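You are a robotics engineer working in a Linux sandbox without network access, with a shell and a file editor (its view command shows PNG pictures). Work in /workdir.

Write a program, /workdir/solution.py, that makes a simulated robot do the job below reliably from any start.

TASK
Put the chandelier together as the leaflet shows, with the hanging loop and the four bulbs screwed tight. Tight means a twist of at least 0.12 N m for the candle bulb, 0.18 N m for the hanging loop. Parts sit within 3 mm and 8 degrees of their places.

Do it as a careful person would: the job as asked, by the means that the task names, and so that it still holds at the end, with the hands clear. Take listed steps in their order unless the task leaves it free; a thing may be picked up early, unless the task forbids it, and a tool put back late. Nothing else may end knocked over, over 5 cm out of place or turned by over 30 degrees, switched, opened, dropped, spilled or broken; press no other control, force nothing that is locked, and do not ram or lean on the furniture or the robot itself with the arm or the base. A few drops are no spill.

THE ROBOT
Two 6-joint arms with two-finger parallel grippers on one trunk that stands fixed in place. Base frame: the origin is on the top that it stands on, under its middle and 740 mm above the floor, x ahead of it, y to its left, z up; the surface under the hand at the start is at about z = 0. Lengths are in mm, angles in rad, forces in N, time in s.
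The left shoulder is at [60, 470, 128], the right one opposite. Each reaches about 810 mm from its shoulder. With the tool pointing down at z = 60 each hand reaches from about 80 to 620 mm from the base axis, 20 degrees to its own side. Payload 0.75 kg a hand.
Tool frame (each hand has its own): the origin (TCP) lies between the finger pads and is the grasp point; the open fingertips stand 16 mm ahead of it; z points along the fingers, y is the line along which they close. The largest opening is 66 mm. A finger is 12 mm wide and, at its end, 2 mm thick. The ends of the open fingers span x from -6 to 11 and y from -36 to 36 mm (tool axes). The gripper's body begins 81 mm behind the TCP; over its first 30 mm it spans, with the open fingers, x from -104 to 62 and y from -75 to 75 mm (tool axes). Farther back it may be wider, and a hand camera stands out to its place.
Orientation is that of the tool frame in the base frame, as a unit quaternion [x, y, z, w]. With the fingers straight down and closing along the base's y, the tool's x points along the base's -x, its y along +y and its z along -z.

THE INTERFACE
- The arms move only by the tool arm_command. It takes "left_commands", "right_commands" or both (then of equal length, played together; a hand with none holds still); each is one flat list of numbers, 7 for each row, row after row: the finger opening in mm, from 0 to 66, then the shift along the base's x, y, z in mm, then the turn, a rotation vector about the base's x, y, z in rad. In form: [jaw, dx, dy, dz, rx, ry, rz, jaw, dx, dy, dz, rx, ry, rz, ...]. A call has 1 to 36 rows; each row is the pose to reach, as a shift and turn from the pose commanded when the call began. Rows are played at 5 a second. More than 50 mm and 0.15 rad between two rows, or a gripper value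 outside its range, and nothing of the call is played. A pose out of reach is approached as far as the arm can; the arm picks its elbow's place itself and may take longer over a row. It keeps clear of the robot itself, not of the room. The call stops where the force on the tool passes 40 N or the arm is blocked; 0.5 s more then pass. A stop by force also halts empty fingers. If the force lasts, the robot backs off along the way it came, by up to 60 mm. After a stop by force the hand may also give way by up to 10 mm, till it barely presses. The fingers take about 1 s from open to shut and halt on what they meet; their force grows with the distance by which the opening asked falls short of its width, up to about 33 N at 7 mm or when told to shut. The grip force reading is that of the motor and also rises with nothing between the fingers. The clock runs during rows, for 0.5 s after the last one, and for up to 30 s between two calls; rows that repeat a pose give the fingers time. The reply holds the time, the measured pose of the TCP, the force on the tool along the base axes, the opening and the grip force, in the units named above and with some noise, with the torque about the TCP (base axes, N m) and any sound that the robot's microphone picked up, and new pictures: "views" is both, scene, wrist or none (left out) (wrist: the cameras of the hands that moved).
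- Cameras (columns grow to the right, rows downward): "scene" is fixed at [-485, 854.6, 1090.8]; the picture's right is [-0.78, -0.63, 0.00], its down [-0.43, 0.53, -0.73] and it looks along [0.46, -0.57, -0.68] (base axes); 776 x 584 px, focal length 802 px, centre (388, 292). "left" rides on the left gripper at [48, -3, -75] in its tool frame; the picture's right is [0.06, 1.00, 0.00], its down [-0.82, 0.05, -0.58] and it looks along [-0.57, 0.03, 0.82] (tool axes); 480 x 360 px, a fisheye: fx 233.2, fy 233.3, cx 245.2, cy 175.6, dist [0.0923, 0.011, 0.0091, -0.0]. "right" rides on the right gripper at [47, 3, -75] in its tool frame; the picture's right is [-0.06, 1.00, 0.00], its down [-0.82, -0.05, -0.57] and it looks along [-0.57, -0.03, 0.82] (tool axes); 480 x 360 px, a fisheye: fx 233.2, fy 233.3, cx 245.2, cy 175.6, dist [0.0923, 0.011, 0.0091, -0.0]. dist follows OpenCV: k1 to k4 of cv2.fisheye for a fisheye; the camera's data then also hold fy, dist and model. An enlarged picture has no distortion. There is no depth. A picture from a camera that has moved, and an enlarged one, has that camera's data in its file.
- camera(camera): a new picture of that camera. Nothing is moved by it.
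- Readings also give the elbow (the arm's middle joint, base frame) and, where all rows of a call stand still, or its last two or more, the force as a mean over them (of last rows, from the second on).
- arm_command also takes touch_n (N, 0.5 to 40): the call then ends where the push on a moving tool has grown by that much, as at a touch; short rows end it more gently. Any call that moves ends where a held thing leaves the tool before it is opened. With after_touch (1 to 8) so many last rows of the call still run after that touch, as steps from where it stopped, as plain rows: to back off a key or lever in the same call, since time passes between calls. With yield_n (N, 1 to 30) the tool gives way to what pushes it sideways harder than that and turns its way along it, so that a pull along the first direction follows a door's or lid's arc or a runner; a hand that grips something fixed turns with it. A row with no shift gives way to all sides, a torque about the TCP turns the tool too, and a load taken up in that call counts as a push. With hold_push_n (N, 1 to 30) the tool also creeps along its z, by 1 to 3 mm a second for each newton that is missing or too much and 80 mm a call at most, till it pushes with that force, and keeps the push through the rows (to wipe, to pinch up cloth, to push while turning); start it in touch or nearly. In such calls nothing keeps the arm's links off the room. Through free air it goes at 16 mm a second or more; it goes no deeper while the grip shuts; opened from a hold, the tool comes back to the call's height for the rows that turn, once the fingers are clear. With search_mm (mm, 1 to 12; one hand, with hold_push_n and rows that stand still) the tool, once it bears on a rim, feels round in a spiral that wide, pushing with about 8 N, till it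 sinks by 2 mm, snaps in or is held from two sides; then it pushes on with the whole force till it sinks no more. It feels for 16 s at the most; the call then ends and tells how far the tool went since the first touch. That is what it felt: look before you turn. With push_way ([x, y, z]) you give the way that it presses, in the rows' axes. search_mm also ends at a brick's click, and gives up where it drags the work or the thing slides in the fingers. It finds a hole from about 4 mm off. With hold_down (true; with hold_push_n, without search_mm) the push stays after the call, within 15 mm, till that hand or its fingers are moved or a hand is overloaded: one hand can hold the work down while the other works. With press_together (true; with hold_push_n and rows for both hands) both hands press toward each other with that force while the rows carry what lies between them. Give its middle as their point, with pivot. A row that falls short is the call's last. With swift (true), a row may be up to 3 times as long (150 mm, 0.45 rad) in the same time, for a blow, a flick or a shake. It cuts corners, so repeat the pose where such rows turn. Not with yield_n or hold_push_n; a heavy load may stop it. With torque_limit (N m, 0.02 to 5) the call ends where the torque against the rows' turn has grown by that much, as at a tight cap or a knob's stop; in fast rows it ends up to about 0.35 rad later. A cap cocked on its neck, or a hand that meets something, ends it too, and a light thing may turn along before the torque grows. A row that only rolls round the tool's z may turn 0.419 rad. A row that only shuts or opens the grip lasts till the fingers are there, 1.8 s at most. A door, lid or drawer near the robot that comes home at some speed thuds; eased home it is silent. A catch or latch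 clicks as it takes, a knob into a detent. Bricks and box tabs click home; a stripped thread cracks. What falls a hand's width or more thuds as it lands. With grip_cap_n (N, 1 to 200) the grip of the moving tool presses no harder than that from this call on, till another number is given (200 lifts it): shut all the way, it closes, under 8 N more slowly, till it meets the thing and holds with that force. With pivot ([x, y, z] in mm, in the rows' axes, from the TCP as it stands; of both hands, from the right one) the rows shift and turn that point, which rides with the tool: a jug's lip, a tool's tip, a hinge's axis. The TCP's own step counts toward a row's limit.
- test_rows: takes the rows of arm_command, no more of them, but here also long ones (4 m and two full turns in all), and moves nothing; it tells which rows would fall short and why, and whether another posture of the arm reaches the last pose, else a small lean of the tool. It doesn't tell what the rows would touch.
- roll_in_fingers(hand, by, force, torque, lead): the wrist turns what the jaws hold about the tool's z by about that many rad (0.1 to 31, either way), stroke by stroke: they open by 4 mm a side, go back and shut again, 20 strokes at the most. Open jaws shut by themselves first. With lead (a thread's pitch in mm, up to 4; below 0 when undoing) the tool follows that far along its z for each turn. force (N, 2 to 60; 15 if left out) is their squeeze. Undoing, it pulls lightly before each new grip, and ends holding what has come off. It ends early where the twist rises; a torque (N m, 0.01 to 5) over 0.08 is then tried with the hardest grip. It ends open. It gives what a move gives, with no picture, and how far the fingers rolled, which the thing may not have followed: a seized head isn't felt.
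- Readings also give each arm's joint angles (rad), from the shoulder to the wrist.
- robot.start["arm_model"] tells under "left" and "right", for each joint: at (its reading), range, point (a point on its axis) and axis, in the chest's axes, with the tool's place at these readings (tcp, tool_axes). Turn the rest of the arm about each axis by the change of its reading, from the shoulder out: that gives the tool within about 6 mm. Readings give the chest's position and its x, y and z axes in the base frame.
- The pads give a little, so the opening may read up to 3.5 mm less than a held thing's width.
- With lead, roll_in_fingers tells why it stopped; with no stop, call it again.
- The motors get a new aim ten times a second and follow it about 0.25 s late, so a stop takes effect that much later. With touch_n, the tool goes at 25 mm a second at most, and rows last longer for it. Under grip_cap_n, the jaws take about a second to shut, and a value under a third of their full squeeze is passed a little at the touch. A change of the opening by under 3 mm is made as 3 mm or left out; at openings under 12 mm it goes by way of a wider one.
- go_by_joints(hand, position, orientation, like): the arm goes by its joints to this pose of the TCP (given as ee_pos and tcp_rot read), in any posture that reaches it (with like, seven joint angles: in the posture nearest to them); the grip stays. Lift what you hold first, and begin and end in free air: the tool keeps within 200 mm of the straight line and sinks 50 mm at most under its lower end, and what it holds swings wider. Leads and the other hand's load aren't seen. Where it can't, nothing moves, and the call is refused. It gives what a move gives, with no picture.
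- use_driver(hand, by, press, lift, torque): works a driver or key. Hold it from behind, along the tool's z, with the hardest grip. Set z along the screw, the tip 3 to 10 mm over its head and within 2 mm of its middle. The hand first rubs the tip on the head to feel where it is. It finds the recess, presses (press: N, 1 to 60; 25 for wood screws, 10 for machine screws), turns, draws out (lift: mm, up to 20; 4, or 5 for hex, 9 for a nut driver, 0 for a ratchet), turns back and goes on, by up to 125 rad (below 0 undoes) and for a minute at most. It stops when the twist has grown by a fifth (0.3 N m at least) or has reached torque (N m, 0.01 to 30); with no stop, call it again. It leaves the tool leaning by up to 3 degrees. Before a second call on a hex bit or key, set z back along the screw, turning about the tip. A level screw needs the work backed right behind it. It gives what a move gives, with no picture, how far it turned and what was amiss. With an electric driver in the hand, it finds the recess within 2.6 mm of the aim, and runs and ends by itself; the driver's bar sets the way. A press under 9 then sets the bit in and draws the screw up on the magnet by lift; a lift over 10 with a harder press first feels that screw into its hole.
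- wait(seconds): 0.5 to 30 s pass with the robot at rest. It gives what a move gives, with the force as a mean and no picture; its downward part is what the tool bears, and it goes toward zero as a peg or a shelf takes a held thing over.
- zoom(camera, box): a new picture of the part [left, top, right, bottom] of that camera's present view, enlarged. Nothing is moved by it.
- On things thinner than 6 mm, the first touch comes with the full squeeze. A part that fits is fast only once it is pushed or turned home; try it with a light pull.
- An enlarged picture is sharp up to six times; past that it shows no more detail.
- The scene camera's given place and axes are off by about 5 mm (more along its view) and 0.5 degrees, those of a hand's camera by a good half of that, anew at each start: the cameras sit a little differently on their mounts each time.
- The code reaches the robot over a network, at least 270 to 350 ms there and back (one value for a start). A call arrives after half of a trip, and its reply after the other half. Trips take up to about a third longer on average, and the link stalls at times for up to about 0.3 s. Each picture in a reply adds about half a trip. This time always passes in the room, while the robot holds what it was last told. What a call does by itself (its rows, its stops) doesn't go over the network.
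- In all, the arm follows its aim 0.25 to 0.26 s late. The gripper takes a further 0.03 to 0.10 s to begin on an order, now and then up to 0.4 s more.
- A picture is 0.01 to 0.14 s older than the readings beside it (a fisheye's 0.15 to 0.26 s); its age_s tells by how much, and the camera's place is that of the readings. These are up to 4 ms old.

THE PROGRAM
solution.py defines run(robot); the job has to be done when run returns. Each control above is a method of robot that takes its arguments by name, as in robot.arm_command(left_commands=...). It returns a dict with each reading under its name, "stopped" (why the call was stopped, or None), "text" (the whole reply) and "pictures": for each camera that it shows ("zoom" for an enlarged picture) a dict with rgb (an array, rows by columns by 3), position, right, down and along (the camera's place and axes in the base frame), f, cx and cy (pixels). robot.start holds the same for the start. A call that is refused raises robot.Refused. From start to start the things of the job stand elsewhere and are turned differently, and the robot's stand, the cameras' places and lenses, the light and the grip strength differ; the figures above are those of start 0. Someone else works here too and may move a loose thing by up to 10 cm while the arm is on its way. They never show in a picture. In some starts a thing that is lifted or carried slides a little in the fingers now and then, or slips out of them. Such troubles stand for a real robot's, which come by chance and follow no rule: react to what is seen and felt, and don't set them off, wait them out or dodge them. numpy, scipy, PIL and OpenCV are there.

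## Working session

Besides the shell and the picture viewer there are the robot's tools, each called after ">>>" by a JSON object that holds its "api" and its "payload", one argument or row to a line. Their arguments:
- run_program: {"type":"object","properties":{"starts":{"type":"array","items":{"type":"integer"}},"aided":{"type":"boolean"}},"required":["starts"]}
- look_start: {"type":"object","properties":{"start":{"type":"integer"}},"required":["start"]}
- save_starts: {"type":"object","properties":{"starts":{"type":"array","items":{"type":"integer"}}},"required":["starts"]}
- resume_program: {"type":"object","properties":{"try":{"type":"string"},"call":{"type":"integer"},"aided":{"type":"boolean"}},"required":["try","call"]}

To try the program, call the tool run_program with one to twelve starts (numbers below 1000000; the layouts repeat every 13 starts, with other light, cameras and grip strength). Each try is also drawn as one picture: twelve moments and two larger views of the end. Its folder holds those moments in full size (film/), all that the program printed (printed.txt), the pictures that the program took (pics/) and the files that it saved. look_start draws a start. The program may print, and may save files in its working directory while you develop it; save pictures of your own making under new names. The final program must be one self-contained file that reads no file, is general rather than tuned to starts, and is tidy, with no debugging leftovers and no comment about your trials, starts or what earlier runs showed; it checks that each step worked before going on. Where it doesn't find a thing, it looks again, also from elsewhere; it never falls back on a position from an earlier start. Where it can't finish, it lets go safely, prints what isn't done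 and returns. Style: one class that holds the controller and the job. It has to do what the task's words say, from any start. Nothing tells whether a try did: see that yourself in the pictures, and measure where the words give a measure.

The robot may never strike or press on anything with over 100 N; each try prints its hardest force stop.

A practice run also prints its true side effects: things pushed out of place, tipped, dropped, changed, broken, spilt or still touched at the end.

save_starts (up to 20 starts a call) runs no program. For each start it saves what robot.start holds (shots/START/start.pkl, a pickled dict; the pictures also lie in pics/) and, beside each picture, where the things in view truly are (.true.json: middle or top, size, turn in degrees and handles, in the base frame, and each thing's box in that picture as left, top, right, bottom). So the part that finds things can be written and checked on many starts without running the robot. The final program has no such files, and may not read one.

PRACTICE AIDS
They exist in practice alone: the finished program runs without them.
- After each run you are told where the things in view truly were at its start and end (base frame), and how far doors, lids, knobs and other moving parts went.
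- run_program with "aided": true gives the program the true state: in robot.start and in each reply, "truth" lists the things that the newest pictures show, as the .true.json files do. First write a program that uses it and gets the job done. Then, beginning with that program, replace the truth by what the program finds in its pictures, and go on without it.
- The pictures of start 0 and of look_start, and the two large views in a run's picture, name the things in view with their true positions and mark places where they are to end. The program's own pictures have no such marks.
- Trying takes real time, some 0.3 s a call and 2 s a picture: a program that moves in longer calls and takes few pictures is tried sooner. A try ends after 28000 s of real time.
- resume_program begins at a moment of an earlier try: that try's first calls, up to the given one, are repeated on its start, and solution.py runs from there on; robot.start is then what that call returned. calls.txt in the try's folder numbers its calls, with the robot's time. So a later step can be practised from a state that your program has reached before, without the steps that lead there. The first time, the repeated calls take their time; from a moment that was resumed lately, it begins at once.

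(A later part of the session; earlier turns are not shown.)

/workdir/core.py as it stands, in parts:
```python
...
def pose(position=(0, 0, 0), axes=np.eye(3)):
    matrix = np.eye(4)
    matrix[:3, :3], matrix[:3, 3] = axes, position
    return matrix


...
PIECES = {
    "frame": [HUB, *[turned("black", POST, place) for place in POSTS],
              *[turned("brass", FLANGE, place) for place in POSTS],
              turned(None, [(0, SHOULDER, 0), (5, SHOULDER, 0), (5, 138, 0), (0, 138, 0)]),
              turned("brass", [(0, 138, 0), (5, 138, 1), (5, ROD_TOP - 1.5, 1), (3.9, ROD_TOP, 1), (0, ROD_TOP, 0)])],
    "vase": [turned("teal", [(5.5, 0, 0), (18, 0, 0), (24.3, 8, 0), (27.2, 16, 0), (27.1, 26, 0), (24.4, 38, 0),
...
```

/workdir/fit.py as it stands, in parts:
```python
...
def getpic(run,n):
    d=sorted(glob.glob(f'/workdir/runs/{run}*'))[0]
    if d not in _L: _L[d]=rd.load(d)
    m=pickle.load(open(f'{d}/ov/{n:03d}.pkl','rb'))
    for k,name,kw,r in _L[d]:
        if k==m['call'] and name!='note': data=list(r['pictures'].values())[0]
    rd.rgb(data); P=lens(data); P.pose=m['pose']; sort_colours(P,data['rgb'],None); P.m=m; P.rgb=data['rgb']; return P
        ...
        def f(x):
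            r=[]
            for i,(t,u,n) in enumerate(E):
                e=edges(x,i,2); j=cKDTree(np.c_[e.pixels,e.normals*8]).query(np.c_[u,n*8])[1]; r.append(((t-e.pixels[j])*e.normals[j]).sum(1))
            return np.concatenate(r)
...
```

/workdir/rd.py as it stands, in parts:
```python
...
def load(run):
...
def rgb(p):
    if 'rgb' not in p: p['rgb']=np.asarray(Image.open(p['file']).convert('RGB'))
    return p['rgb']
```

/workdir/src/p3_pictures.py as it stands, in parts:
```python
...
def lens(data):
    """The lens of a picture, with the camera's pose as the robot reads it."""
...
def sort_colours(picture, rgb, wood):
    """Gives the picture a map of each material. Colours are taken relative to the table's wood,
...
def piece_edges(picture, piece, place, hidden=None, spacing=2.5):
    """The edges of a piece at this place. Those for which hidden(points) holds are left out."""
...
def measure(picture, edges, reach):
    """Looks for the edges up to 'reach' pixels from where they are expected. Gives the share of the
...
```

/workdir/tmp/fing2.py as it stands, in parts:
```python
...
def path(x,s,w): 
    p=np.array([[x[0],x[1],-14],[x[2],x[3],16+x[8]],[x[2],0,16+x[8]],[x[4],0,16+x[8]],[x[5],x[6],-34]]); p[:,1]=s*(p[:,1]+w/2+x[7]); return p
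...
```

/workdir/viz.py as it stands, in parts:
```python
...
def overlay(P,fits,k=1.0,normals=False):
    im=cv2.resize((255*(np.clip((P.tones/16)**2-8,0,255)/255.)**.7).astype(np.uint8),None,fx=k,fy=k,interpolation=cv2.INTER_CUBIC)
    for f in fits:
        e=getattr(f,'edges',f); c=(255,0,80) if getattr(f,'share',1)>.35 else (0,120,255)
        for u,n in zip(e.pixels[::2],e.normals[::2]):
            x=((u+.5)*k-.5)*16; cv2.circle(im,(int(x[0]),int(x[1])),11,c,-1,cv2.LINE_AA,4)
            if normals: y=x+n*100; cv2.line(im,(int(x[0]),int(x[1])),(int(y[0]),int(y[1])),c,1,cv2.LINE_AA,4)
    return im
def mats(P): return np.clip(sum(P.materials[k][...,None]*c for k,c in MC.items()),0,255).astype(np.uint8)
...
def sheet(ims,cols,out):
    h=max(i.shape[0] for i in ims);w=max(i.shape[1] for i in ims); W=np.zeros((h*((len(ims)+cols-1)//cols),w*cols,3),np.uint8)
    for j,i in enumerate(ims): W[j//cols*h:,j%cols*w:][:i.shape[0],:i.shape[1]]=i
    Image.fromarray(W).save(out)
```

```bash
cd /workdir && cat src/p5_estimate.py src/p6_motion.py
```

```text
class Assembler:
    """The controller and the job."""

    def __init__(self, robot):
        self.robot = robot
        self.spread = np.zeros((0, 0))
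        self.bodies = []
        self.arms = [self.new_arm(name) for name in ("left", "right")]
        self.frame = self.new_body("frame")
        self.parts = [self.new_body(kind) for kind, count in COUNTS.items() for _ in range(count)]
        self.read(robot.start)

    # ------------------------------------------------------------ What is known, and how well

    def new_slot(self, deviations):
        slot = slice(len(self.spread), len(self.spread) + len(deviations))
        self.spread = np.pad(self.spread, (0, len(deviations)))
        self.spread[slot, slot] = np.diag(np.square(deviations))
        return slot

    def new_body(self, kind, parent=None, place=None, deviations=(0,) * 6):
        """A rigid thing. Its pose is relative to its parent, and None while it is not found."""
        self.bodies.append(Record(kind=kind, parent=parent, pose=place, slot=self.new_slot(deviations),
                                  seen=0, in_view=0))
        return self.bodies[-1]

    def new_arm(self, name):
        """An arm. Its errors are six lasting joint offsets, six passing ones, and its foot's shift."""
        start, used = self.robot.start, [0, 1, 3, 4, 5, 6]
        model, chest = start["arm_model"][name], np.array(start["chest position"])
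        arm = Record(kind="hand", name=name, used=used, at=np.array(model["at"])[used],
                     limits=np.array(model["range"])[used], points=np.array(model["point"])[used] + chest,
                     axes=unit(np.array(model["axis"])[used]),
                     home=pose(model["tcp"] + chest, Rotation.from_matrix(np.transpose(model["tool_axes"])).as_matrix()),
                     errors=np.zeros(15), slot=self.new_slot([0.035] * 6 + [WANDER] * 6 + [3] * 3),
                     order=OPEN, load=None, wood=None, bias=np.zeros(6), slack=SLACK.copy())
        arm.aim, arm.joints, arm.joints_seen = arm.home, arm.at, arm.at
        arm.mount = inverse(arm.home) @ lens(start["pictures"][name]).pose
        arm.camera = self.new_body("camera", arm, arm.mount, [3] * 3 + [0.006] * 3)
        return arm

    def read(self, reply):
        for arm in self.arms:
            joints = np.array(reply[arm.name + "_joint angles"])[arm.used]
            tool, jacobian, _ = forward(arm, joints)
            lever = jacobian[:3]
            arm.joints = joints + lever.T @ np.linalg.solve(lever @ lever.T + 300 ** 2 * np.eye(3),
                                                            reply[arm.name + "_ee_pos"] - tool[:3, 3])
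            arm.opening = reply[arm.name + "_gripper_width"]
        return reply

    def locate(self, body):
        """A body's pose in the base frame, and the twist that each entry of the state gives it."""
        change = np.zeros((6, len(self.spread)))
        if body is None:
            return np.eye(4), change
        if body.kind == "hand":
            tool, jacobian, _ = forward(body, body.joints + body.errors[:6] + body.errors[6:12])
            change[:, body.slot] = np.hstack([jacobian, jacobian, np.eye(6, 3)])
            return pose(body.errors[12:]) @ tool, change
        parent, parent_change = self.locate(body.parent)
        place = parent @ body.pose
        change[:, body.slot] = np.kron(np.eye(2), parent[:3, :3])
        return place, change + carry(place[:3, 3] - parent[:3, 3]) @ parent_change

    def where(self, body):
        return self.locate(body)[0]

    def known(self):
        return [body for body in [self.frame, *self.parts] if body.pose is not None]

    def correct(self, step):
        for arm in self.arms:
            arm.errors = arm.errors + step[arm.slot]
        for body in self.bodies:
            if body.pose is not None:
                body.pose = nudged(body.pose, step[body.slot])

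    def doubt(self, body, deviations):
        self.spread[body.slot, body.slot] += np.diag(np.square(deviations))

    def assume(self, body, parent, place, deviations):
        """Puts a body at a pose relative to a parent and forgets what was known of it."""
        body.parent, body.pose = parent, place
        self.spread[body.slot], self.spread[:, body.slot] = 0, 0
        self.doubt(body, deviations)

    def let_errors_wander(self, arm):
        """The passing errors of the joints fade as the arm moves, and new ones take their place."""
        moved, arm.joints_seen = np.abs(arm.joints - arm.joints_seen), arm.joints
        kept = np.exp(-moved.max() / 1.5) * (1 - 0.03 * np.minimum(moved / 0.002, 1))
        index = np.arange(6, 12) + arm.slot.start
        arm.errors[6:12] *= kept
        self.spread[index] *= kept[:, None]
        self.spread[:, index] *= kept
        self.spread[index, index] += (1 - kept ** 2) * WANDER ** 2

    # ------------------------------------------------------------ Seeing

    def take_picture(self, arm, target=None, radius=None):
        """A picture from this hand; with a target, an enlarged one of that radius around it."""
        if target is None:
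            data = self.robot.camera(camera=arm.name)["pictures"][arm.name]
        else:
            view = lens(self.robot.start["pictures"][arm.name])
            view.pose = self.where(arm.camera)
            half = np.clip(radius * view.focal[0] / np.linalg.norm(target - view.pose[:3, 3]), 45, 175)
            middle = np.clip(project(view, target), half, view.size - half)
            data = self.robot.zoom(camera=arm.name, box=[int(v) for v in (*middle - half, *middle + half)])
            data = data["pictures"]["zoom"]
        picture = lens(data)
        arm.joints = solve(arm, picture.pose @ inverse(arm.mount), arm.joints)
        self.let_errors_wander(arm)
        picture.arm, picture.pose = arm, self.where(arm.camera)
        arm.wood = sort_colours(picture, data["rgb"], arm.wood)
        return picture

    def hidden(self, picture, pieces, own, points):
        """Which of the points are hidden by the fingers, or by a piece other than their own."""
        arm, eye = picture.arm, picture.pose[:3, 3]
        to_tool = arm.camera.pose @ inverse(picture.pose)
        hidden, rays = behind_fingers(apply(to_tool, points), apply(to_tool, eye), arm.opening), unit(points - eye)
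        for entry in pieces:
            if entry is not own:
                near = ~hidden & (np.linalg.norm(np.cross(rays, entry.middle - eye), axis=1) < entry.piece.size)
                if near.any():
                    hidden[near] = hides(entry.piece, apply(entry.back, points[near]), apply(entry.back, eye))
        return hidden

    def pieces_in_view(self, picture):
        pieces = []
        for body in self.known():
            whole, change = self.locate(body)
            for piece in PIECES[body.kind]:
                place = whole @ piece.place
                middle = apply(place, piece.middle)
                depth = (middle - picture.pose[:3, 3]) @ picture.pose[:3, 2]
                if depth > 10 and inside(picture, project(picture, middle), -piece.size * picture.focal[0] / depth):
                    pieces.append(Record(body=body, piece=piece, place=place, back=inverse(place), middle=middle,
                                         origin=whole[:3, 3], change=change))
        return pieces

    def observe(self, picture, spread, reach):
        """Measures each piece that should be in the picture, as far around as its place is in doubt."""
        arm = picture.arm
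        picture.pose, camera_change = self.locate(arm.camera)
        eye, pieces = picture.pose[:3, 3], self.pieces_in_view(picture)
        wanted = [(entry.body, entry.origin, entry.change,
                   piece_edges(picture, entry.piece, entry.place, lambda p: self.hidden(picture, pieces, entry, p)))
                  for entry in pieces if entry.piece.material]
        if arm.load is None:
            tool, change = self.locate(arm)
            wanted += [(arm, tool[:3, 3], change, finger_edges(picture, tool, side, arm.opening)) for side in (-1, 1)]
        fits = []
        for body, origin, change, edges in wanted:
            if edges.outer.sum() >= 8:
                middle = edges.points.mean(0)
                link = carry(middle - origin) @ change - carry(middle - eye) @ camera_change
                doubt = np.sqrt(((edges.gains @ link[:3] @ spread @ link[:3].T) * edges.gains).sum(1).max())
                fit = measure(picture, edges, int(np.clip(3 * doubt + 1, 2, reach)))
                fit.body, fit.link, fit.edges = body, link, edges
                fits.append(fit)
        return fits

    def weigh(self, fits, moved):
        """The step of the state that best agrees with the fits, leaving odd ones aside, and the
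        spread after it. 'moved' is how far the state has already gone for this picture."""
        step = np.zeros(len(moved))
        for tolerance in (600, 150, 40, 10):
            matrix, vector = np.zeros_like(self.spread), np.zeros(len(moved))
            for fit in fits:
                rest = fit.vector - fit.matrix @ fit.link @ step
                weight = 1.0
                if step.any():
                    weight = 1 / (1 + rest @ np.linalg.solve(fit.matrix + 1e-6 * np.eye(6), rest) / tolerance)
                matrix += weight * fit.link.T @ fit.matrix @ fit.link
                vector += weight * fit.link.T @ fit.vector
            spread = np.linalg.solve(np.eye(len(moved)) + self.spread @ matrix, self.spread)
            step = spread @ (vector + matrix @ moved) - moved
        return step, (spread + spread.T) / 2

    def match(self, picture, guess=None, reach=24):
        """Corrects the state by a picture, and notes for each body how well it was seen.
        A guess (body, pose) tells where in the picture the search is to begin."""
        moved, spread = np.zeros(len(self.spread)), self.spread
        if guess:
            (place, change), (camera, camera_change) = self.locate(guess[0]), self.locate(picture.arm.camera)
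            matrix = np.diag([1, 1, 0.1, 100, 100, 2000])
            fit = Record(matrix=matrix, vector=matrix @ difference(guess[1], place),
                         link=change - carry(place[:3, 3] - camera[:3, 3]) @ camera_change)
            moved = self.weigh([fit], moved)[0]
            self.correct(moved)
        for turn_number in range(7):
            fits = self.observe(picture, spread + self.spread * 0.1 ** turn_number, max(3, reach >> turn_number))
            step, spread = self.weigh([fit for fit in fits if fit.share > 0.35], moved)
            self.correct(step)
            moved += step
            if turn_number and all(np.abs(fit.edges.gains @ fit.link[:3] @ step).max() < 0.5 for fit in fits):
                break
        self.spread, picture.pose = spread, self.where(picture.arm.camera)
        for body in self.known():
            own = [fit for fit in fits if fit.body is body]
            counts = np.array([fit.edges.outer.sum() for fit in own])
            body.seen = counts @ [fit.share * (np.abs(fit.shift).max() < 2.5) for fit in own] / max(counts.sum(), 1)
            body.in_view = max([fit.edges.in_view for fit in own], default=0)
        return fits

    def look(self, arm, target=None, radius=None):
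        picture = self.take_picture(arm, target, radius)
        self.match(picture)
        return picture

    def candidates(self, picture, kind, height=0.0):
        """Free places where the picture shows a part of this kind standing, as (score, pose), best first."""
        piece, pieces, found = PIECES[kind][0], self.pieces_in_view(picture), []
        scores = presence(picture, piece, pose(height * UP))
        for pixel in peaks(scores, 0.3)[:12]:
            place = pose(ground(picture, pixel, height + piece.middle[2]) - piece.middle)
            if any(np.linalg.norm((entry.middle - place[:3, 3])[:2]) < 24 for entry in pieces):
                continue
            edges = piece_edges(picture, piece, place, lambda p: self.hidden(picture, pieces, None, p))
            if edges.in_view > 0.6:
                found.append((scores[pixel[1], pixel[0]] * measure(picture, edges, 3).share, place))
        return sorted(found, key=lambda entry: -entry[0])

    # ------------------------------------------------------------ Moving

    def readings_for(self, arm, tool, near):
        """What the joints will read when the tool truly has this pose."""
        errors = arm.errors[:6] + arm.errors[6:12]
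        return solve(arm, pose(-arm.errors[12:]) @ tool, near + errors) - errors

    def stretch(self, arm, tool):
        """The way from the shoulder to the wrist when the tool has this pose."""
        wrist = apply(tool @ inverse(arm.home), arm.points[4])
        return wrist - arm.errors[12:] - arm.points[1]

    def posture(self, arm, tool):
        """The joint readings for a pose of the tool, or None if the arm cannot take it with ease."""
        stretch = self.stretch(arm, tool)
        if np.linalg.norm(stretch) > REACH or np.linalg.norm(stretch[:2]) < 90:
            return None
        before = self.stretch(arm, arm.home)
        swing = np.arctan2(stretch[1], stretch[0]) - np.arctan2(before[1], before[0])
        joints = np.array([arm.at[0] + swing * arm.axes[0, 2], 0, 1.5, 0, 1.4, 0])
        reached, jacobian, _ = forward(arm, joints)
        joints[5] = difference(tool, reached)[3:] @ jacobian[3:, 5]
        joints = self.readings_for(arm, tool, joints)
        joints[5] = (joints[5] + np.pi) % (2 * np.pi) - np.pi
        free = (joints > arm.limits[:, 0] + 0.15).all() and (joints < arm.limits[:, 1] - 0.15).all()
        return joints if free and abs(joints[3]) < 1.3 and joints[4] > 0.35 else None

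    def send(self, arm, aims, **options):
        """Plays a row for each commanded pose, and more where the step would be too long."""
        steps = [step for start, goal in zip([arm.aim, *aims], aims) for step in line(start, goal, 45, 0.14)]
        for first in range(0, len(steps), 36):
            rows = steps[first:first + 36]
            numbers = [float(value) for aim in rows for value in (arm.order, *difference(aim, arm.aim))]
            reply = self.read(self.robot.arm_command(**{arm.name + "_commands": numbers}, **options))
            arm.aim = rows[-1]
            if reply["stopped"]:
                arm.aim = forward(arm, arm.joints + arm.bias)[0]
                break
        return reply

    def drive(self, arm, tools, learn=True, **options):
        """Takes the tool through these poses. Each joint is commanded past its friction in the way
        it goes, and at the end to the middle of that slack, where it stays put."""
        start = joints = anchor = arm.joints
        way, aims = np.zeros(6), []
        for tool in tools:
            joints = self.readings_for(arm, tool, joints)
            moving = np.abs(joints - anchor) > 0.001
            way, anchor = np.where(moving, np.sign(joints - anchor), way), np.where(moving, joints, anchor)
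            aims.append(joints + arm.bias + way * arm.slack)
        aims += [aims[-1], aims[-1], joints + arm.bias]
        reply = self.send(arm, [forward(arm, aim)[0] for aim in aims], **options)
        if learn and not reply["stopped"]:
            short = joints - arm.joints
            if np.abs(joints - start).max() > 0.08:
                arm.bias = arm.bias + short
            else:
                arm.bias = arm.bias + 0.6 * short
                arm.slack = np.clip(arm.slack + 0.2 * way * short, 0.4 * SLACK, 2 * SLACK)
        return reply

    def slide(self, arm, goal, step=12, **options):
        """Moves the tool along a straight line."""
        return self.drive(arm, line(self.where(arm), goal, step), **options)

    def settle(self, arm, goal, tolerance=0.8, tries=6):
        """Brings the tool to rest at a pose, to within the tolerance sideways."""
        for _ in range(tries):
            miss = difference(goal, self.where(arm))
            if np.hypot(*miss[:2]) < tolerance and abs(miss[2]) < 2 * tolerance and np.linalg.norm(miss[3:]) < 0.02:
                break
            self.slide(arm, goal)

    def set_fingers(self, arm, opening, force=None, rows=6):
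        arm.order = opening
        return self.send(arm, [arm.aim] * rows, **({"grip_cap_n": force} if force else {}))

    def obstacles(self, without=()):
        """Upright cylinders (x, y, radius, top) around all that stands on the table."""
        cylinders = list(MAST)
        for arm in self.arms:
            cylinders += [(*arm.points[1, :2], 100, 22), (*arm.points[1, :2], 62, 160)]
        for body in self.known():
            if not any(body is other or body.parent is other for other in without):
                whole = self.where(body)
                for piece in PIECES[body.kind]:
                    rims = apply(whole @ piece.place, piece.rims)
                    middle = rims.mean(0)
                    cylinders.append((*middle[:2], np.linalg.norm((rims - middle)[:, :2], axis=1).max(), rims[:, 2].max()))
        return np.array(cylinders)

    def gaps(self, tool, opening, cylinders, load=None):
        """How far each ball of the hand, and of its load, is from the nearest obstacle."""
        fingers = FINGER_BALLS + [0, opening / 2, 0, 0]
        balls = np.vstack([fingers, fingers * [1, -1, 1, 1], HAND_BALLS])
        if load is not None:
            rims = np.vstack([apply(load.pose @ piece.place, piece.rims) for piece in PIECES[load.kind]])
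            balls = np.vstack([balls, np.column_stack([rims, np.zeros(len(rims))])])
        points = apply(tool, balls[:, :3])
        aside = np.linalg.norm(points[:, None, :2] - cylinders[:, :2], axis=-1) - cylinders[:, 2]
        over = points[:, 2:] - cylinders[:, 3]
        gaps = np.hypot(np.maximum(aside, 0), np.maximum(over, 0)) + np.minimum(np.maximum(aside, over), 0)
        return np.minimum(gaps.min(1), self.leaflet_gaps(points)) - balls[:, 3]

    def leaflet_gaps(self, points):
        return np.full(len(points), 500.0)

    def route(self, arm, goal, joints, height):
        """Poses that rise to a height, as far as the arm reaches, cross over and sink to the goal."""
        start = self.where(arm)
        span = np.linalg.norm((goal - start)[:2, 3])
        count = int(max(span / 24, np.abs(joints - arm.joints).max() / 0.085)) + 3
        shares = (1 - np.cos(np.linspace(0, np.pi, count + 1))) / 2
        level = []
        for share in shares:
            between = arm.joints + share * (joints - arm.joints) + arm.errors[:6] + arm.errors[6:12]
            tool = pose(start[:3, 3] + share * (goal - start)[:3, 3], forward(arm, between)[0][:3, :3])
            stretch = self.stretch(arm, tool)
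            room = np.sqrt(max((REACH + 10) ** 2 - stretch[:2] @ stretch[:2], 0)) - stretch[2]
            level.append(raised(tool, np.clip(height - tool[2, 3], 0, max(room, 0))))
        return line(start, level[0], 20)[:-1], level, line(level[-1], goal, 16)

    def travel(self, arm, goal):
        """Goes to a pose by the lowest route that keeps well clear of everything."""
        joints = self.posture(arm, goal)
        if joints is None:
            raise Setback(f"the {arm.name} arm cannot reach {goal[:3, 3].round()}")
        cylinders, routes = self.obstacles([arm]), []
        for height in range(90, 340, 30):
            up, across, down = self.route(arm, goal, joints, height)
            gap = min(self.gaps(tool, arm.opening, cylinders, arm.load).min() for tool in across)
            routes.append((min(round(gap), 35), -height, up + across + down))
            if gap >= 35:
                break
        reply = self.drive(arm, max(routes, key=lambda entry: entry[:2])[2])
        if reply["stopped"]:
            raise Setback(f"the {arm.name} arm was stopped on its way: {reply['stopped']}")

    def azimuth(self, arm, point):
        return np.arctan2(*(point - arm.points[1])[1::-1])

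    def view_pose(self, arm, target, distance, swing=0.0, lean=0.0):
        """A pose of the tool from which its camera sees the target just beyond the fingertips."""
        axes, eye = hand_axes(self.azimuth(arm, target) + swing, lean), arm.mount[:3, 3]
        return pose(target - axes @ (eye + distance * unit(40 * UP - eye)), axes)
```

```bash
cd /workdir && cat src/p7_survey.py src/p8_handle.py devrun.py devx.py solution.py ov.py
```

```text
    # ------------------------------------------------------------ Finding things

    def look_at_frame(self, arm):
        """Finds the frame in a new picture, wherever it stands. Tells whether it was there."""
        picture = self.take_picture(arm)
        score, place = find_frame(picture)
        if score < 0.25:
            return False
        if self.frame.pose is None:
            self.assume(self.frame, None, place, [40, 40, 0.3, 0.002, 0.002, 0.2])
        quarters = round(difference(self.frame.pose, place)[5] / (np.pi / 2))
        self.match(picture, (self.frame, place @ pose(axes=turn(quarters * np.pi / 2 * UP))))
        return self.frame.seen > 0.5

    def spot_parts(self, picture):
        for part in self.parts:
            if part.pose is None:
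                found = self.candidates(picture, part.kind, 6.0 if part.kind == "bulb" else 0.0)
                if found and found[0][0] > 0.4:
                    self.assume(part, None, found[0][1], [6, 6, 0.2, 0.002, 0.002, 0.002])

    # ------------------------------------------------------------ Handling

    def crowding(self, arm, tools, opening, cylinders):
        """How poor these poses are, by their nearness to things and to the joints' limits."""
        cost = 0.0
        for tool in tools:
            gaps = self.gaps(tool, opening, cylinders)
            joints = self.posture(arm, tool) if gaps.min() > 0 else None
            if joints is None:
                return np.inf
            cost += np.exp(-gaps / 7).sum() + 0.02 * (joints[5] ** 2 + 2 * joints[3] ** 2)
            cost += np.exp((np.linalg.norm(self.stretch(arm, tool)) - REACH) / 15)
        return cost

    def grip_pose(self, kind, position, heading, lean):
        """The tool's pose when it grips a part of this kind that stands at this position."""
        axes, grip = hand_axes(heading, lean), GRIPS[kind]
        return pose(position + grip.height * UP - axes @ grip.point, axes)

    def best_heading(self, arm, kind, position, lean, rise, opening, without, headings=HEADINGS):
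        """The cost and the heading of the hand that best suits a part here and 'rise' higher up."""
        cylinders = self.obstacles([arm, *without])
        tools = [self.grip_pose(kind, position, heading, lean) for heading in headings]
        return min(zip([self.crowding(arm, [tool, raised(tool, rise)], opening, cylinders) for tool in tools], headings))

    def pick(self, arm, part, lean):
        grip = GRIPS[part.kind]
        opening, rise = min(grip.width + 18, OPEN), 30 + self.height(part) - grip.height
        headings = HEADINGS
        if part.kind == "loop":
            along = self.where(part)[:3, 0]
            headings = np.arctan2(along[1], along[0]) + np.array([0, np.pi])
        cost, heading = self.best_heading(arm, part.kind, self.where(part)[:3, 3], lean, rise, opening, [part], headings)
        print("pick", part.kind, cost, np.degrees(heading))
        goal = lambda: self.grip_pose(part.kind, self.where(part)[:3, 3], heading, lean)
        arm.order = OPEN
        self.travel(arm, raised(goal(), rise))
        self.doubt(part, [3, 3, 0, 0, 0, 0])
        self.look(arm, goal()[:3, 3], 90)
        if part.seen < 0.4:
            raise Setback("not seen")
        arm.order = opening
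        self.settle(arm, raised(goal(), rise - 12), 2)
        self.slide(arm, raised(goal(), 6), 8)
        self.settle(arm, goal(), 1.0)
        self.show(arm, goal(), "at grip")
        self.set_fingers(arm, 0, grip.force, 8)
        self.show(arm, goal(), "shut")
        self.take_hold(arm, part)
        self.slide(arm, raised(self.where(arm), 25), 5)
        self.show(arm, None, "lifted")

    def height(self, part):
        return max(apply(piece.place, piece.rims)[:, 2].max() for piece in PIECES[part.kind])

    def take_hold(self, arm, part):
        """The fingers have centred the part between them."""
        held = inverse(self.where(arm)) @ self.where(part)
        axis, centre = held[:3, 2], apply(held, GRIPS[part.kind].height * UP)
        axes = turn(np.cross(axis, unit(axis * [1, 0, 1]))) @ held[:3, :3]
        held = pose(centre * [1, 0, 1] - GRIPS[part.kind].height * axes[:, 2], axes)
        self.assume(part, arm, held, [1.5, 0.3, 1.5, 0.01, 0.04, 0.03 * (part.kind == "loop")])
        arm.load = part

    def carry_pose(self, arm, position, heading):
        """The tool's pose that holds its load upright at this position."""
        axis = arm.load.pose[:3, 2]
        axes = hand_axes(heading, np.arctan2(axis[0], -axis[2]))
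        axes = turn(np.cross(axes @ axis, UP)) @ axes
        return pose(position - axes @ arm.load.pose[:3, 3], axes)

    def let_go(self, arm, parent, deviations):
        part, place = arm.load, self.where(arm.load)
        self.set_fingers(arm, min(GRIPS[part.kind].width + 8, OPEN))
        self.assume(part, parent, inverse(self.where(parent)) @ place, deviations)
        arm.load = None

"""dev wrapper: logs calls, saves overlays and state"""
import sys,time,pickle,os; sys.path.insert(0,'/workdir')
from core import *
import viz
exec(open('/workdir/devlog.py').read())
np.set_printoptions(suppress=True,linewidth=170,precision=2)
class Dev(Assembler):
    def __init__(s,robot):
        s.np=0; s.log=_Log(robot); s.verbose=True; super().__init__(s.log); os.makedirs('ov',exist_ok=True)
    def read(s,r):
        s.last=r
        if r.get('stopped'): print('  STOPPED',r['stopped'])
        return super().read(r)
    def match(s,P,*a,**k):
        fits=super().match(P,*a,**k); s.np+=1; s.fits=fits
        viz.Image.fromarray(viz.overlay(P,fits)).save(f'ov/{s.np:03d}.png')
        pickle.dump(dict(call=s.log.n-1,pose=P.pose,tool=s.where(P.arm),bodies=[(b.kind,s.where(b),b.seen) for b in s.known()]),open(f'ov/{s.np:03d}.pkl','wb'))
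        if s.verbose: print(f'  pic {s.np} call {s.log.n-1}',P.arm.name[0],' '.join(f'{b.kind}:{b.seen:.2f}' for b in s.known() if b.in_view>0),'fing',[round(float(f.share),2) for f in fits if f.body is P.arm])
        return fits
    def cal(s):
        for a in s.arms:
            sd=np.sqrt(np.diag(s.spread)); print(a.name,'dq',np.degrees(a.errors[:6]),'sd',np.degrees(sd[a.slot][:6]),'shift',a.errors[12:],'mount',difference(a.camera.pose,a.mount)[:3],'bias',a.bias*1000,'slack',a.slack*1000)
        f=s.frame.pose
        if f is not None: print('frame',f[:3,3],np.degrees(turn_vector(f[:3,:3])))
    def show(s,a,goal=None,tag=''):
        t=s.where(a); r=s.last; d=difference(t,goal) if goal is not None else np.zeros(6)
        print(tag,a.name[0],'tcp',t[:3,3].round(1),'err',d[:3].round(1),np.degrees(d[3:]).round(1),'F',r[a.name+'_contact_force'],'M',r[a.name+'_moment'],'w',a.opening,r[a.name+'_grasp_force'],'t',r['clock'],'call',s.log.n-1)
    def truth_err(s):
        T=s.log.start.get('truth') or []
        T=T['things'] if isinstance(T,dict) else T
        for b in s.parts:
            if b.pose is None: print(b.kind,None,end='; '); continue
            p=s.where(b)[:3,3]; e=min((p[:2]-np.array(t['centre'][:2]) for t in T),key=np.linalg.norm,default=0)
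            print(b.kind,p[:2].round(),np.round(e,1),end='; ')
        print()
from devrun import *
NM={'drip dish':'dish','candle collar':'collar','candle sleeve':'sleeve','center vase':'vase','neck bead':'bead','candle bulb':'bulb'}
class X(Dev):
    def park(A,a):
        side=np.sign(a.points[1,1]); A.travel(a,pose((230,side*330,260),hand_axes(-side*.7,0)))
    def setup(A):
        A.verbose=False
        for a in A.arms:
            side=np.sign(a.points[1,1]); A.drive(a,sum(A.route(a,g:=pose((230,side*330,260),hand_axes(-side*.7,0)),A.posture(a,g),290),[]))
        for a in A.arms:
            side=np.sign(a.points[1,1]); c=np.array([190,0,60.])
            for dist,sw,lean in[(400,0,.3),(330,.8*side,0.25),(300,-.7*side,0.1)]:
                if A.frame.pose is not None: c=A.frame.pose[:3,3]+60*UP
                g=A.view_pose(a,c,dist,sw,lean)
                if A.posture(a,g) is None: continue
                A.travel(a,g); A.look_at_frame(a)
            A.park(a)
        T=A.log.start['truth']; T=T['things'] if isinstance(T,dict) else T; seen=set()
        for t in T+[dict(name='candle bulb',centre=[270.,-166.-66*k,50]) for k in range(4)]:
            key=(t['name'],t['centre'][0],t['centre'][1])
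            if key in seen or t['name'] not in NM: continue
            seen.add(key); b=[b for b in A.parts if b.kind==NM[t['name']] and b.pose is None][0]
            A.assume(b,None,pose((*t['centre'][:2],6.*(b.kind=='bulb'))),[2,2,.2,.002,.002,.002])
        A.assume(A.get('loop')[0],None,pose((100.8,-352,0),turn(np.radians(-72.7)*UP)),[2,2,.2,.002,.002,.05])
        A.verbose=True; A.cal()
    def get(A,k): return [b for b in A.parts if b.kind==k]
    def held(A,a,tag=''):
        b=a.load; print(tag,'held',apply(b.pose,GRIPS[b.kind].height*UP),'axis',b.pose[:3,2],'sd',np.sqrt(np.diag(A.spread))[b.slot]*[1,1,1,57,57,57],'seen',round(b.seen,2))
    def fit_on(A,a,part,xy,top,seat,lean,without=()):
        P=lambda z: apply(A.frame.pose,np.r_[xy,z])
        w=GRIPS[part.kind].width
        cost,hd=A.best_heading(a,part.kind,P(seat),lean,top-seat+22,min(w+8,66),[part,*without]); print('place',cost,np.degrees(hd))
        G=lambda z: A.carry_pose(a,P(z),hd)
        A.held(a,'before'); A.travel(a,G(top+22)); A.show(a,G(top+22),'hover')
        A.doubt(part,[1,.1,1,.005,.03,0]); A.doubt(A.frame,[.5,.5,0,0,0,.003]); A.look(a,P(top+15),60); A.held(a)
        A.settle(a,G(top+5),.7); A.show(a,G(top+5),'above'); A.look(a,P(top+5),50); A.held(a)
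        A.settle(a,G(top+3),.7); A.show(a,G(top+3),'above')
        return G
    def lower(A,a,G,top,seat):
        for z in [top-4,top-10,*np.arange(top-25,seat+3,-20),seat+1]:
            if z<seat: continue
            A.slide(a,G(z),3 if z>top-12 else 6,learn=False); A.show(a,G(z),f'down {z:.0f}')
    def finish(A,a,part,xy,top,seat):
        A.let_go(a,A.frame,[1,1,2,.02,.02,0]); part.pose=pose(np.r_[xy,seat]); A.show(a,None,'open')
        A.slide(a,raised(A.where(a),max(top-seat,0)+35),10); A.look(a,apply(A.frame.pose,np.r_[xy,seat+20]),90); print('placed',part.pose[:3,3]-np.r_[xy,seat],part.pose[:3,2],part.seen,'frame',A.frame.pose[:3,3],np.degrees(turn_vector(A.frame.pose[:3,:3])))
import sys; sys.path.insert(0,'/workdir')
from devx import *
def run(robot):
    A=X(robot); L,R=A.arms; A.setup()
    for k,seat in(('vase',42),('bead',110)):
        b=A.get(k)[0]; A.pick(R,b,0); G=A.fit_on(R,b,(0,0),ROD_TOP,seat,0,A.get('vase')+[A.frame]); A.lower(R,G,ROD_TOP,seat); A.finish(R,b,(0,0),ROD_TOP,seat)
    A.park(R); A.cal()
import sys,glob; sys.path.insert(0,'/workdir')
import viz,numpy as np,cv2
from PIL import Image
r=sys.argv[1]; d=sorted(glob.glob(f'/workdir/runs/{r}*'))[0] if r!='last' else sorted(glob.glob('/workdir/runs/*'))[-1]
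cols=int(sys.argv[2]); k=float(sys.argv[3]); ims=[]
for n in sys.argv[4:]:
    f=f'{d}/ov/{int(n):03d}.png' if n.isdigit() else glob.glob(f'{d}/{n}*')[0]
    im=cv2.resize(np.array(Image.open(f).convert('RGB')),None,fx=k,fy=k,interpolation=cv2.INTER_AREA if k<1 else cv2.INTER_CUBIC); cv2.putText(im,n[-14:],(3,14),0,.5,(255,255,0),1,cv2.LINE_AA); ims.append(im)
viz.sheet(ims,cols,'/workdir/tmp/a.png')
```

View /workdir/start0/pics/000_scene.png

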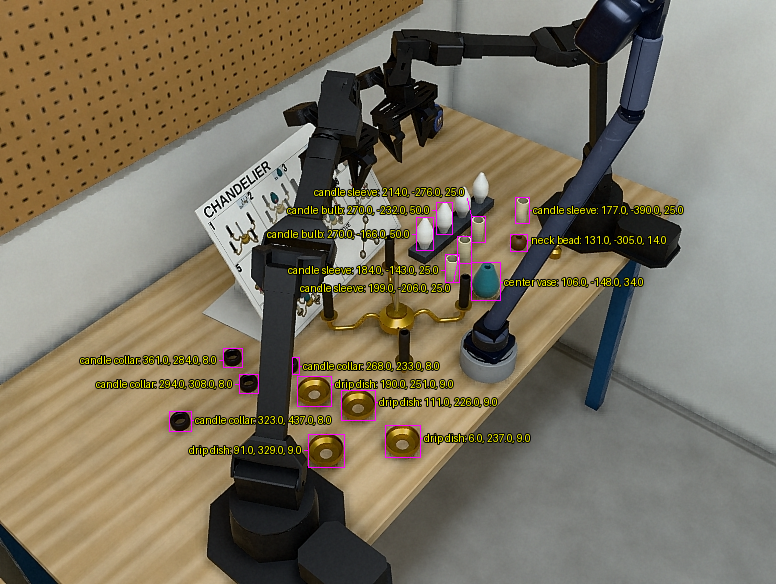

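```bash
cd /workdir && python ov.py 012 3 0.8 1 2 3 4 5 6 7 && cat runs/012*/printed.txt | tail -30; cat viz.py devlog.py rd.py
```

```text
left dq [-1.03  0.7  -0.84  0.26  0.09  4.18] sd [0.36 0.31 0.46 0.16 0.39 0.33] shift [0.37 1.77 0.31] mount [-5.73 -3.37  2.81] bias [ 25.77  -0.04  25.03 -25.12 -30.12  25.24] slack [5.  8.  7.  1.5 1.5 3. ]
right dq [ 1.03  0.51 -0.36 -3.02 -2.09  1.45] sd [0.36 0.37 0.56 0.18 0.46 0.36] shift [-0.44 -1.75 -0.91] mount [ 1.9   2.82 -3.97] bias [ 7.57  4.33  3.94 -5.46 -4.07  1.5 ] slack [5.  8.  7.  1.5 1.5 3. ]
frame [192.56  29.56   0.01] [-0.   -0.02  0.59]
pick vase 0.10266606557714696 140.0
  pic 7 call 18 r frame:0.45 vase:0.00 bead:0.41 sleeve:0.78 sleeve:0.71 fing [0.88, 1.0]
Traceback (most recent call last):
  File "solution.py", line 6, in run
    b=A.get(k)[0]; A.pick(R,b,0); G=A.fit_on(R,b,(0,0),ROD_TOP,seat,0,A.get('vase')+[A.frame]); A.lower(R,G,ROD_TOP,seat); A.finish(R,b,(0,0),ROD_TOP,seat)
                   ~~~~~~^^^^^^^
  File "/workdir/core.py", line 897, in pick
    raise Setback("not seen")
core.Setback: not seen
import numpy as np, cv2
from PIL import Image
MC=dict(black=(0,0,255),brass=(255,200,0),cream=(0,255,0),white=(255,255,255),teal=(0,255,255),brown=(255,0,0))
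def overlay(P,fits,k=1.0,normals=False):
    im=cv2.resize((255*(np.clip((P.tones/16)**2-8,0,255)/255.)**.7).astype(np.uint8),None,fx=k,fy=k,interpolation=cv2.INTER_CUBIC)
    for f in fits:
        e=getattr(f,'edges',f); c=(255,0,80) if getattr(f,'share',1)>.35 else (0,120,255)
        for u,n in zip(e.pixels[::2],e.normals[::2]):
            x=((u+.5)*k-.5)*16; cv2.circle(im,(int(x[0]),int(x[1])),11,c,-1,cv2.LINE_AA,4)
            if normals: y=x+n*100; cv2.line(im,(int(x[0]),int(x[1])),(int(y[0]),int(y[1])),c,1,cv2.LINE_AA,4)
    return im
def mats(P): return np.clip(sum(P.materials[k][...,None]*c for k,c in MC.items()),0,255).astype(np.uint8)
def heat(s): return np.clip(np.dstack([s,s,-s])*300,0,255).astype(np.uint8)
def sheet(ims,cols,out):
    h=max(i.shape[0] for i in ims);w=max(i.shape[1] for i in ims); W=np.zeros((h*((len(ims)+cols-1)//cols),w*cols,3),np.uint8)
    for j,i in enumerate(ims): W[j//cols*h:,j%cols*w:][:i.shape[0],:i.shape[1]]=i
    Image.fromarray(W).save(out)
import pickle as _pk, zlib as _zl, os as _os
class _Log:
    """Development wrapper: records every call."""
    def __init__(s, robot):
        s._r = robot; s.Refused = robot.Refused; s.start = robot.start; s.f = open('log.pkl', 'wb'); s.n = 0
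        s._put('start', {}, robot.start)
    def _put(s, name, kw, r):
        q = dict(r)
        q['pictures'] = {c: dict({a: b for a, b in p.items() if a != 'rgb'}, crc=_zl.crc32(np.ascontiguousarray(p['rgb']).tobytes())) for c, p in (r.get('pictures') or {}).items()}
        _pk.dump((s.n, name, kw, q), s.f); s.f.flush(); s.n += 1
    def note(s, tag, **kw):
        _pk.dump((s.n, 'note', dict(kw, tag=tag), {}), s.f); s.f.flush()
    def __getattr__(s, name):
        fn = getattr(s._r, name)
        def call(**kw):
            r = fn(**kw); s._put(name, kw, r); return r
        return call
import pickle, glob, zlib, os, json, numpy as np
from PIL import Image
def load(run):
    if not os.path.isdir(run): run=sorted(glob.glob(f'/workdir/runs/{int(run):03d}_*'))[0]
    fn=glob.glob(run+'/**/log.pkl',recursive=True)[0]
    L=[]
    with open(fn,'rb') as f:
        while True:
            try: L.append(pickle.load(f))
            except (EOFError,pickle.UnpicklingError): break
    ix=run+'/crc.json'
    if os.path.exists(ix): M={int(k):v for k,v in json.load(open(ix)).items()}
    else:
        M={zlib.crc32(np.asarray(Image.open(p).convert('RGB')).tobytes()):p for p in glob.glob(run+'/pics/*.png')}
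        json.dump(M,open(ix,'w'))
    for n,name,kw,r in L:
        for c,p in r.get('pictures',{}).items(): p['file']=M.get(p['crc'])
    return L
def rgb(p):
    if 'rgb' not in p: p['rgb']=np.asarray(Image.open(p['file']).convert('RGB'))
    return p['rgb']
```

View /workdir/tmp/a.png

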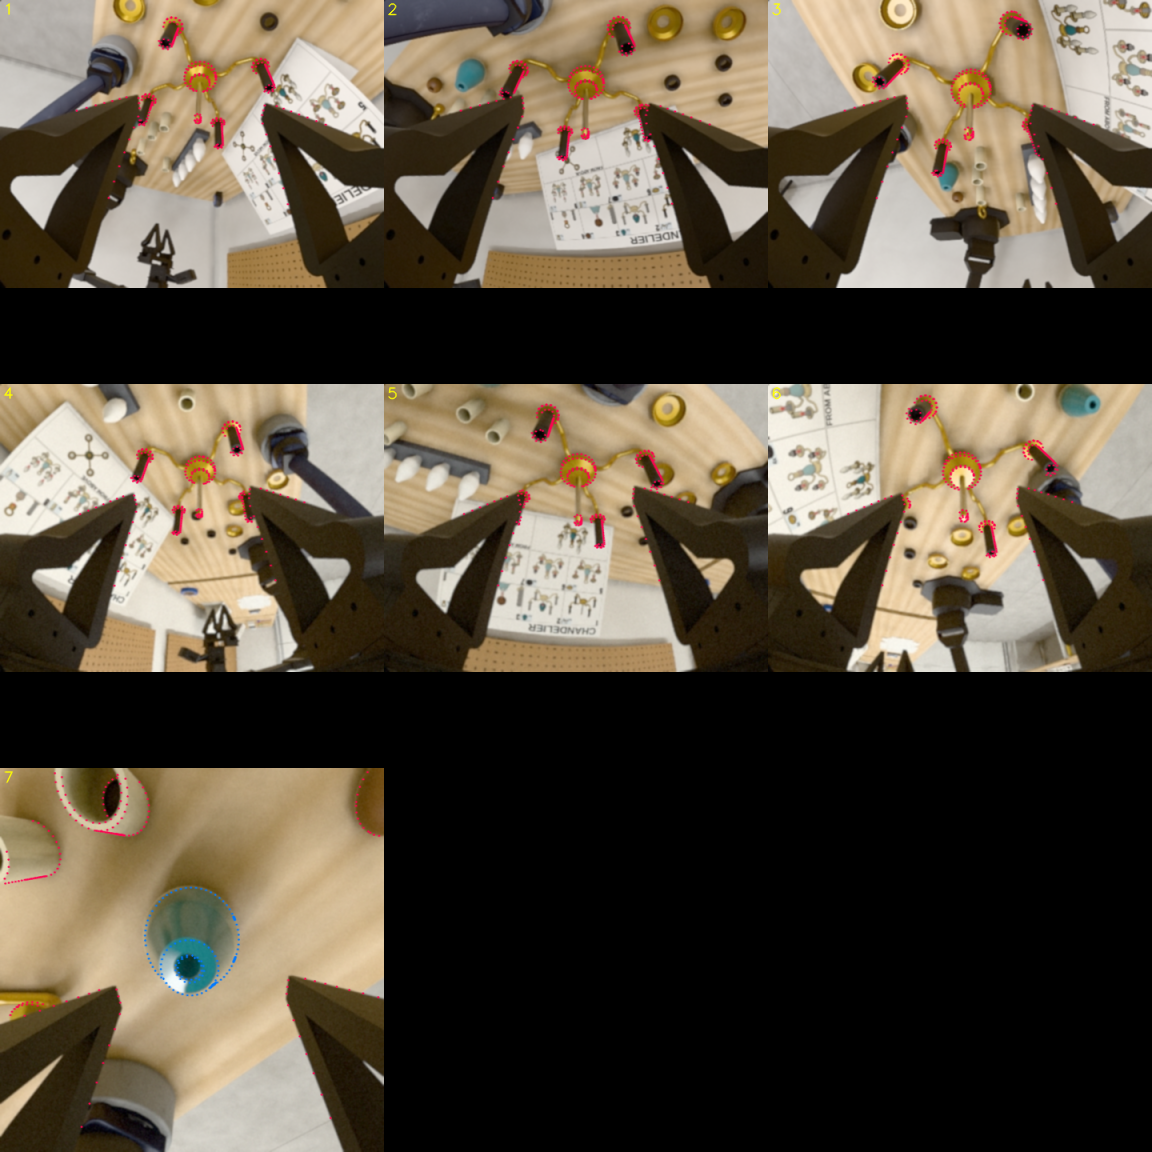

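```bash
cd /workdir && cat fit.py && cat > tmp/c1.py <<'E'
import sys; sys.path.insert(0,'/workdir')
from fit import *
import rd
L=rd.load(12)
n,name,kw,r=L[18]; d=r['pictures']['zoom']; rgb=rd.rgb(d)
P=lens(d); w=sort_colours(P,rgb,None); print(w)
logs=np.log(cv2.GaussianBlur(rgb.astype(np.float32),(0,0),0.9)+12); col=np.dstack([logs[...,0]-logs[...,1],logs[...,1]-logs[...,2],logs[...,1]])-w
for x in range(170,240,4): print(x,col[205,x].round(2),rgb[205,x],P.tones[205,x].round())
E
python tmp/c1.py
```

```text
"""dimension fitting on logged pictures"""
import sys,pickle,glob; sys.path.insert(0,'/workdir')
from core import *
import rd,viz
from scipy.optimize import least_squares
from scipy.spatial import cKDTree
np.set_printoptions(suppress=True,linewidth=170,precision=2)
_L={}
def getpic(run,n):
    d=sorted(glob.glob(f'/workdir/runs/{run}*'))[0]
    if d not in _L: _L[d]=rd.load(d)
    m=pickle.load(open(f'{d}/ov/{n:03d}.pkl','rb'))
    for k,name,kw,r in _L[d]:
        if k==m['call'] and name!='note': data=list(r['pictures'].values())[0]
    rd.rgb(data); P=lens(data); P.pose=m['pose']; sort_colours(P,data['rgb'],None); P.m=m; P.rgb=data['rgb']; return P
def fitdims(Ps,make,x0,sig,schedule=(20,12,6,4,3,2),shift=.4,hidden=None):
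    """make(x,i)-> list of (piece,place)"""
    names=list(x0); x=np.r_[[x0[k] for k in names],np.zeros(2*len(Ps))]; xi=x.copy(); S=np.r_[[sig.get(k,3) for k in names],[shift]*(2*len(Ps))]
    def edges(x,i,sp=3):
        P=Ps[i]; items=make(dict(zip(names,x)),i); o=pose(P.pose[:3,:2]@x[len(names)+2*i:][:2]); items=[(pc,o@pl) for pc,pl in items]; out=[]
        for a,(pc,pl) in enumerate(items):
            def hid(p):
                h=np.zeros(len(p),bool) if hidden is None else hidden(P,p)
                for b,(q,ql) in enumerate(items):
                    if b!=a: h|=hides(q,apply(inverse(ql),p),apply(inverse(ql),P.pose[:3,3]))
                return h
            if pc.material: out.append(piece_edges(P,pc,pl,hid,sp))
        return Record(pixels=np.vstack([e.pixels for e in out]),normals=np.vstack([e.normals for e in out]),outer=np.concatenate([e.outer for e in out]))
    for R in schedule:
        E=[]
        for i,P in enumerate(Ps):
            e=edges(x,i,4); t=across_edges(P.tones,e,R+2); sl=np.linalg.norm(t[:,2:]-t[:,:-2],axis=-1)/2; o=np.arange(-R,R+1)
            k=(np.minimum(sl[:,1:-1],25)*np.exp(-.5*(o/R)**2)+.01*sl[:,1:-1]).argmax(1)+1; a=np.arange(len(k))
            for _ in range(2): k=np.clip(k+(sl[a,k+1]>sl[a,k])-(sl[a,k-1]>sl[a,k]).astype(int),1,2*R+1)
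            b,h,c=sl[a,k-1],sl[a,k],sl[a,k+1]; off=k-R-1+np.clip(.5*(c-b)/np.maximum(2*h-b-c,1e-6),-.5,.5); ok=h>3
            E.append(((e.pixels+off[:,None]*e.normals)[ok],e.pixels[ok],e.normals[ok]))
        def f(x):
            r=[]
            for i,(t,u,n) in enumerate(E):
                e=edges(x,i,2); j=cKDTree(np.c_[e.pixels,e.normals*8]).query(np.c_[u,n*8])[1]; r.append(((t-e.pixels[j])*e.normals[j]).sum(1))
            return np.concatenate(r)
        r0=f(x); J=np.stack([(f(x+.1*v)-f(x-.1*v))/.2 for v in np.eye(len(x))],1); J=np.clip(J,-30,30); dx=np.zeros(len(x))
        for _ in range(6):
            w=1/(1+((r0+J@dx)/(R/3))**2)/16; dx=np.linalg.solve((J.T*w)@J+np.diag(1/S**2),-(J.T*w)@r0-(x-xi)/S**2)
        x=x+dx
    print({k:round(float(v),2) for k,v in zip(names,x)},'shift',x[len(names):],'med',np.median(np.abs(r0)).round(2))
    return [viz.overlay(P,[edges(x,i,4)]) for i,P in enumerate(Ps)]
[0.17 0.32 5.08]
170 [-0.02 -0.03 -0.04] [168 143 104] [212. 196. 169.]
174 [-0.01 -0.03 -0.11] [156 129  94] [205. 188. 162.]
178 [-0.03 -0.02 -0.08] [159 137  97] [207. 192. 164.]
182 [-0.07 -0.02 -0.16] [141 125  90] [195. 185. 158.]
186 [-0.18 -0.03 -0.49] [86 87 62] [155. 155. 133.]
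190 [-0.21 -0.03 -0.57] [73 78 55] [145. 149. 128.]
194 [-0.22 -0.04 -0.53] [76 81 58] [148. 152. 131.]
198 [-0.23 -0.06 -0.53] [79 83 62] [148. 152. 133.]
202 [-0.3  -0.04 -0.63] [64 73 53] [135. 144. 124.]
206 [-0.42 -0.02 -0.8 ] [44 61 42] [115. 132. 112.]
210 [-0.43 -0.01 -0.8 ] [44 61 41] [115. 132. 112.]
214 [-0.38 -0.01 -0.7 ] [52 67 46] [124. 139. 118.]
218 [-0.43 -0.04 -0.69] [52 72 51] [122. 140. 121.]
222 [-0.56 -0.03 -0.78] [37 62 43] [108. 134. 114.]
226 [-0.47 -0.03 -0.79] [43 62 43] [113. 133. 114.]
230 [-0.35 -0.   -0.78] [52 63 42] [122. 134. 113.]
234 [-0.35  0.01 -0.77] [50 63 42] [122. 134. 113.]
238 [-0.33 -0.06 -0.74] [54 64 46] [126. 136. 118.]
```

```bash
cd /workdir && cat > tmp/c1.py <<'E'
import sys; sys.path.insert(0,'/workdir')
from fit import *
P=getpic('012',7)
b=[x for x in P.m['bodies'] if x[0]=='vase'][0]; print(b[1][:3,3], P.pose[:3,3])
e=piece_edges(P,PIECES['vase'][0],b[1]); f=measure(P,e,4); print(f.share,f.shift,e.outer.sum(),len(e.outer))
a=viz.overlay(P,[e],3)[380:920,460:1000]; m=cv2.resize(viz.mats(P),None,fx=3,fy=3)[380:920,460:1000]
viz.sheet([a,m],2,'tmp/a.png')
E
python tmp/c1.py
```

```text
[  64. -161.    0.] [  92.53 -196.56  185.09]
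0.15920398009950248 [-2.51 -2.87] 201 308
```

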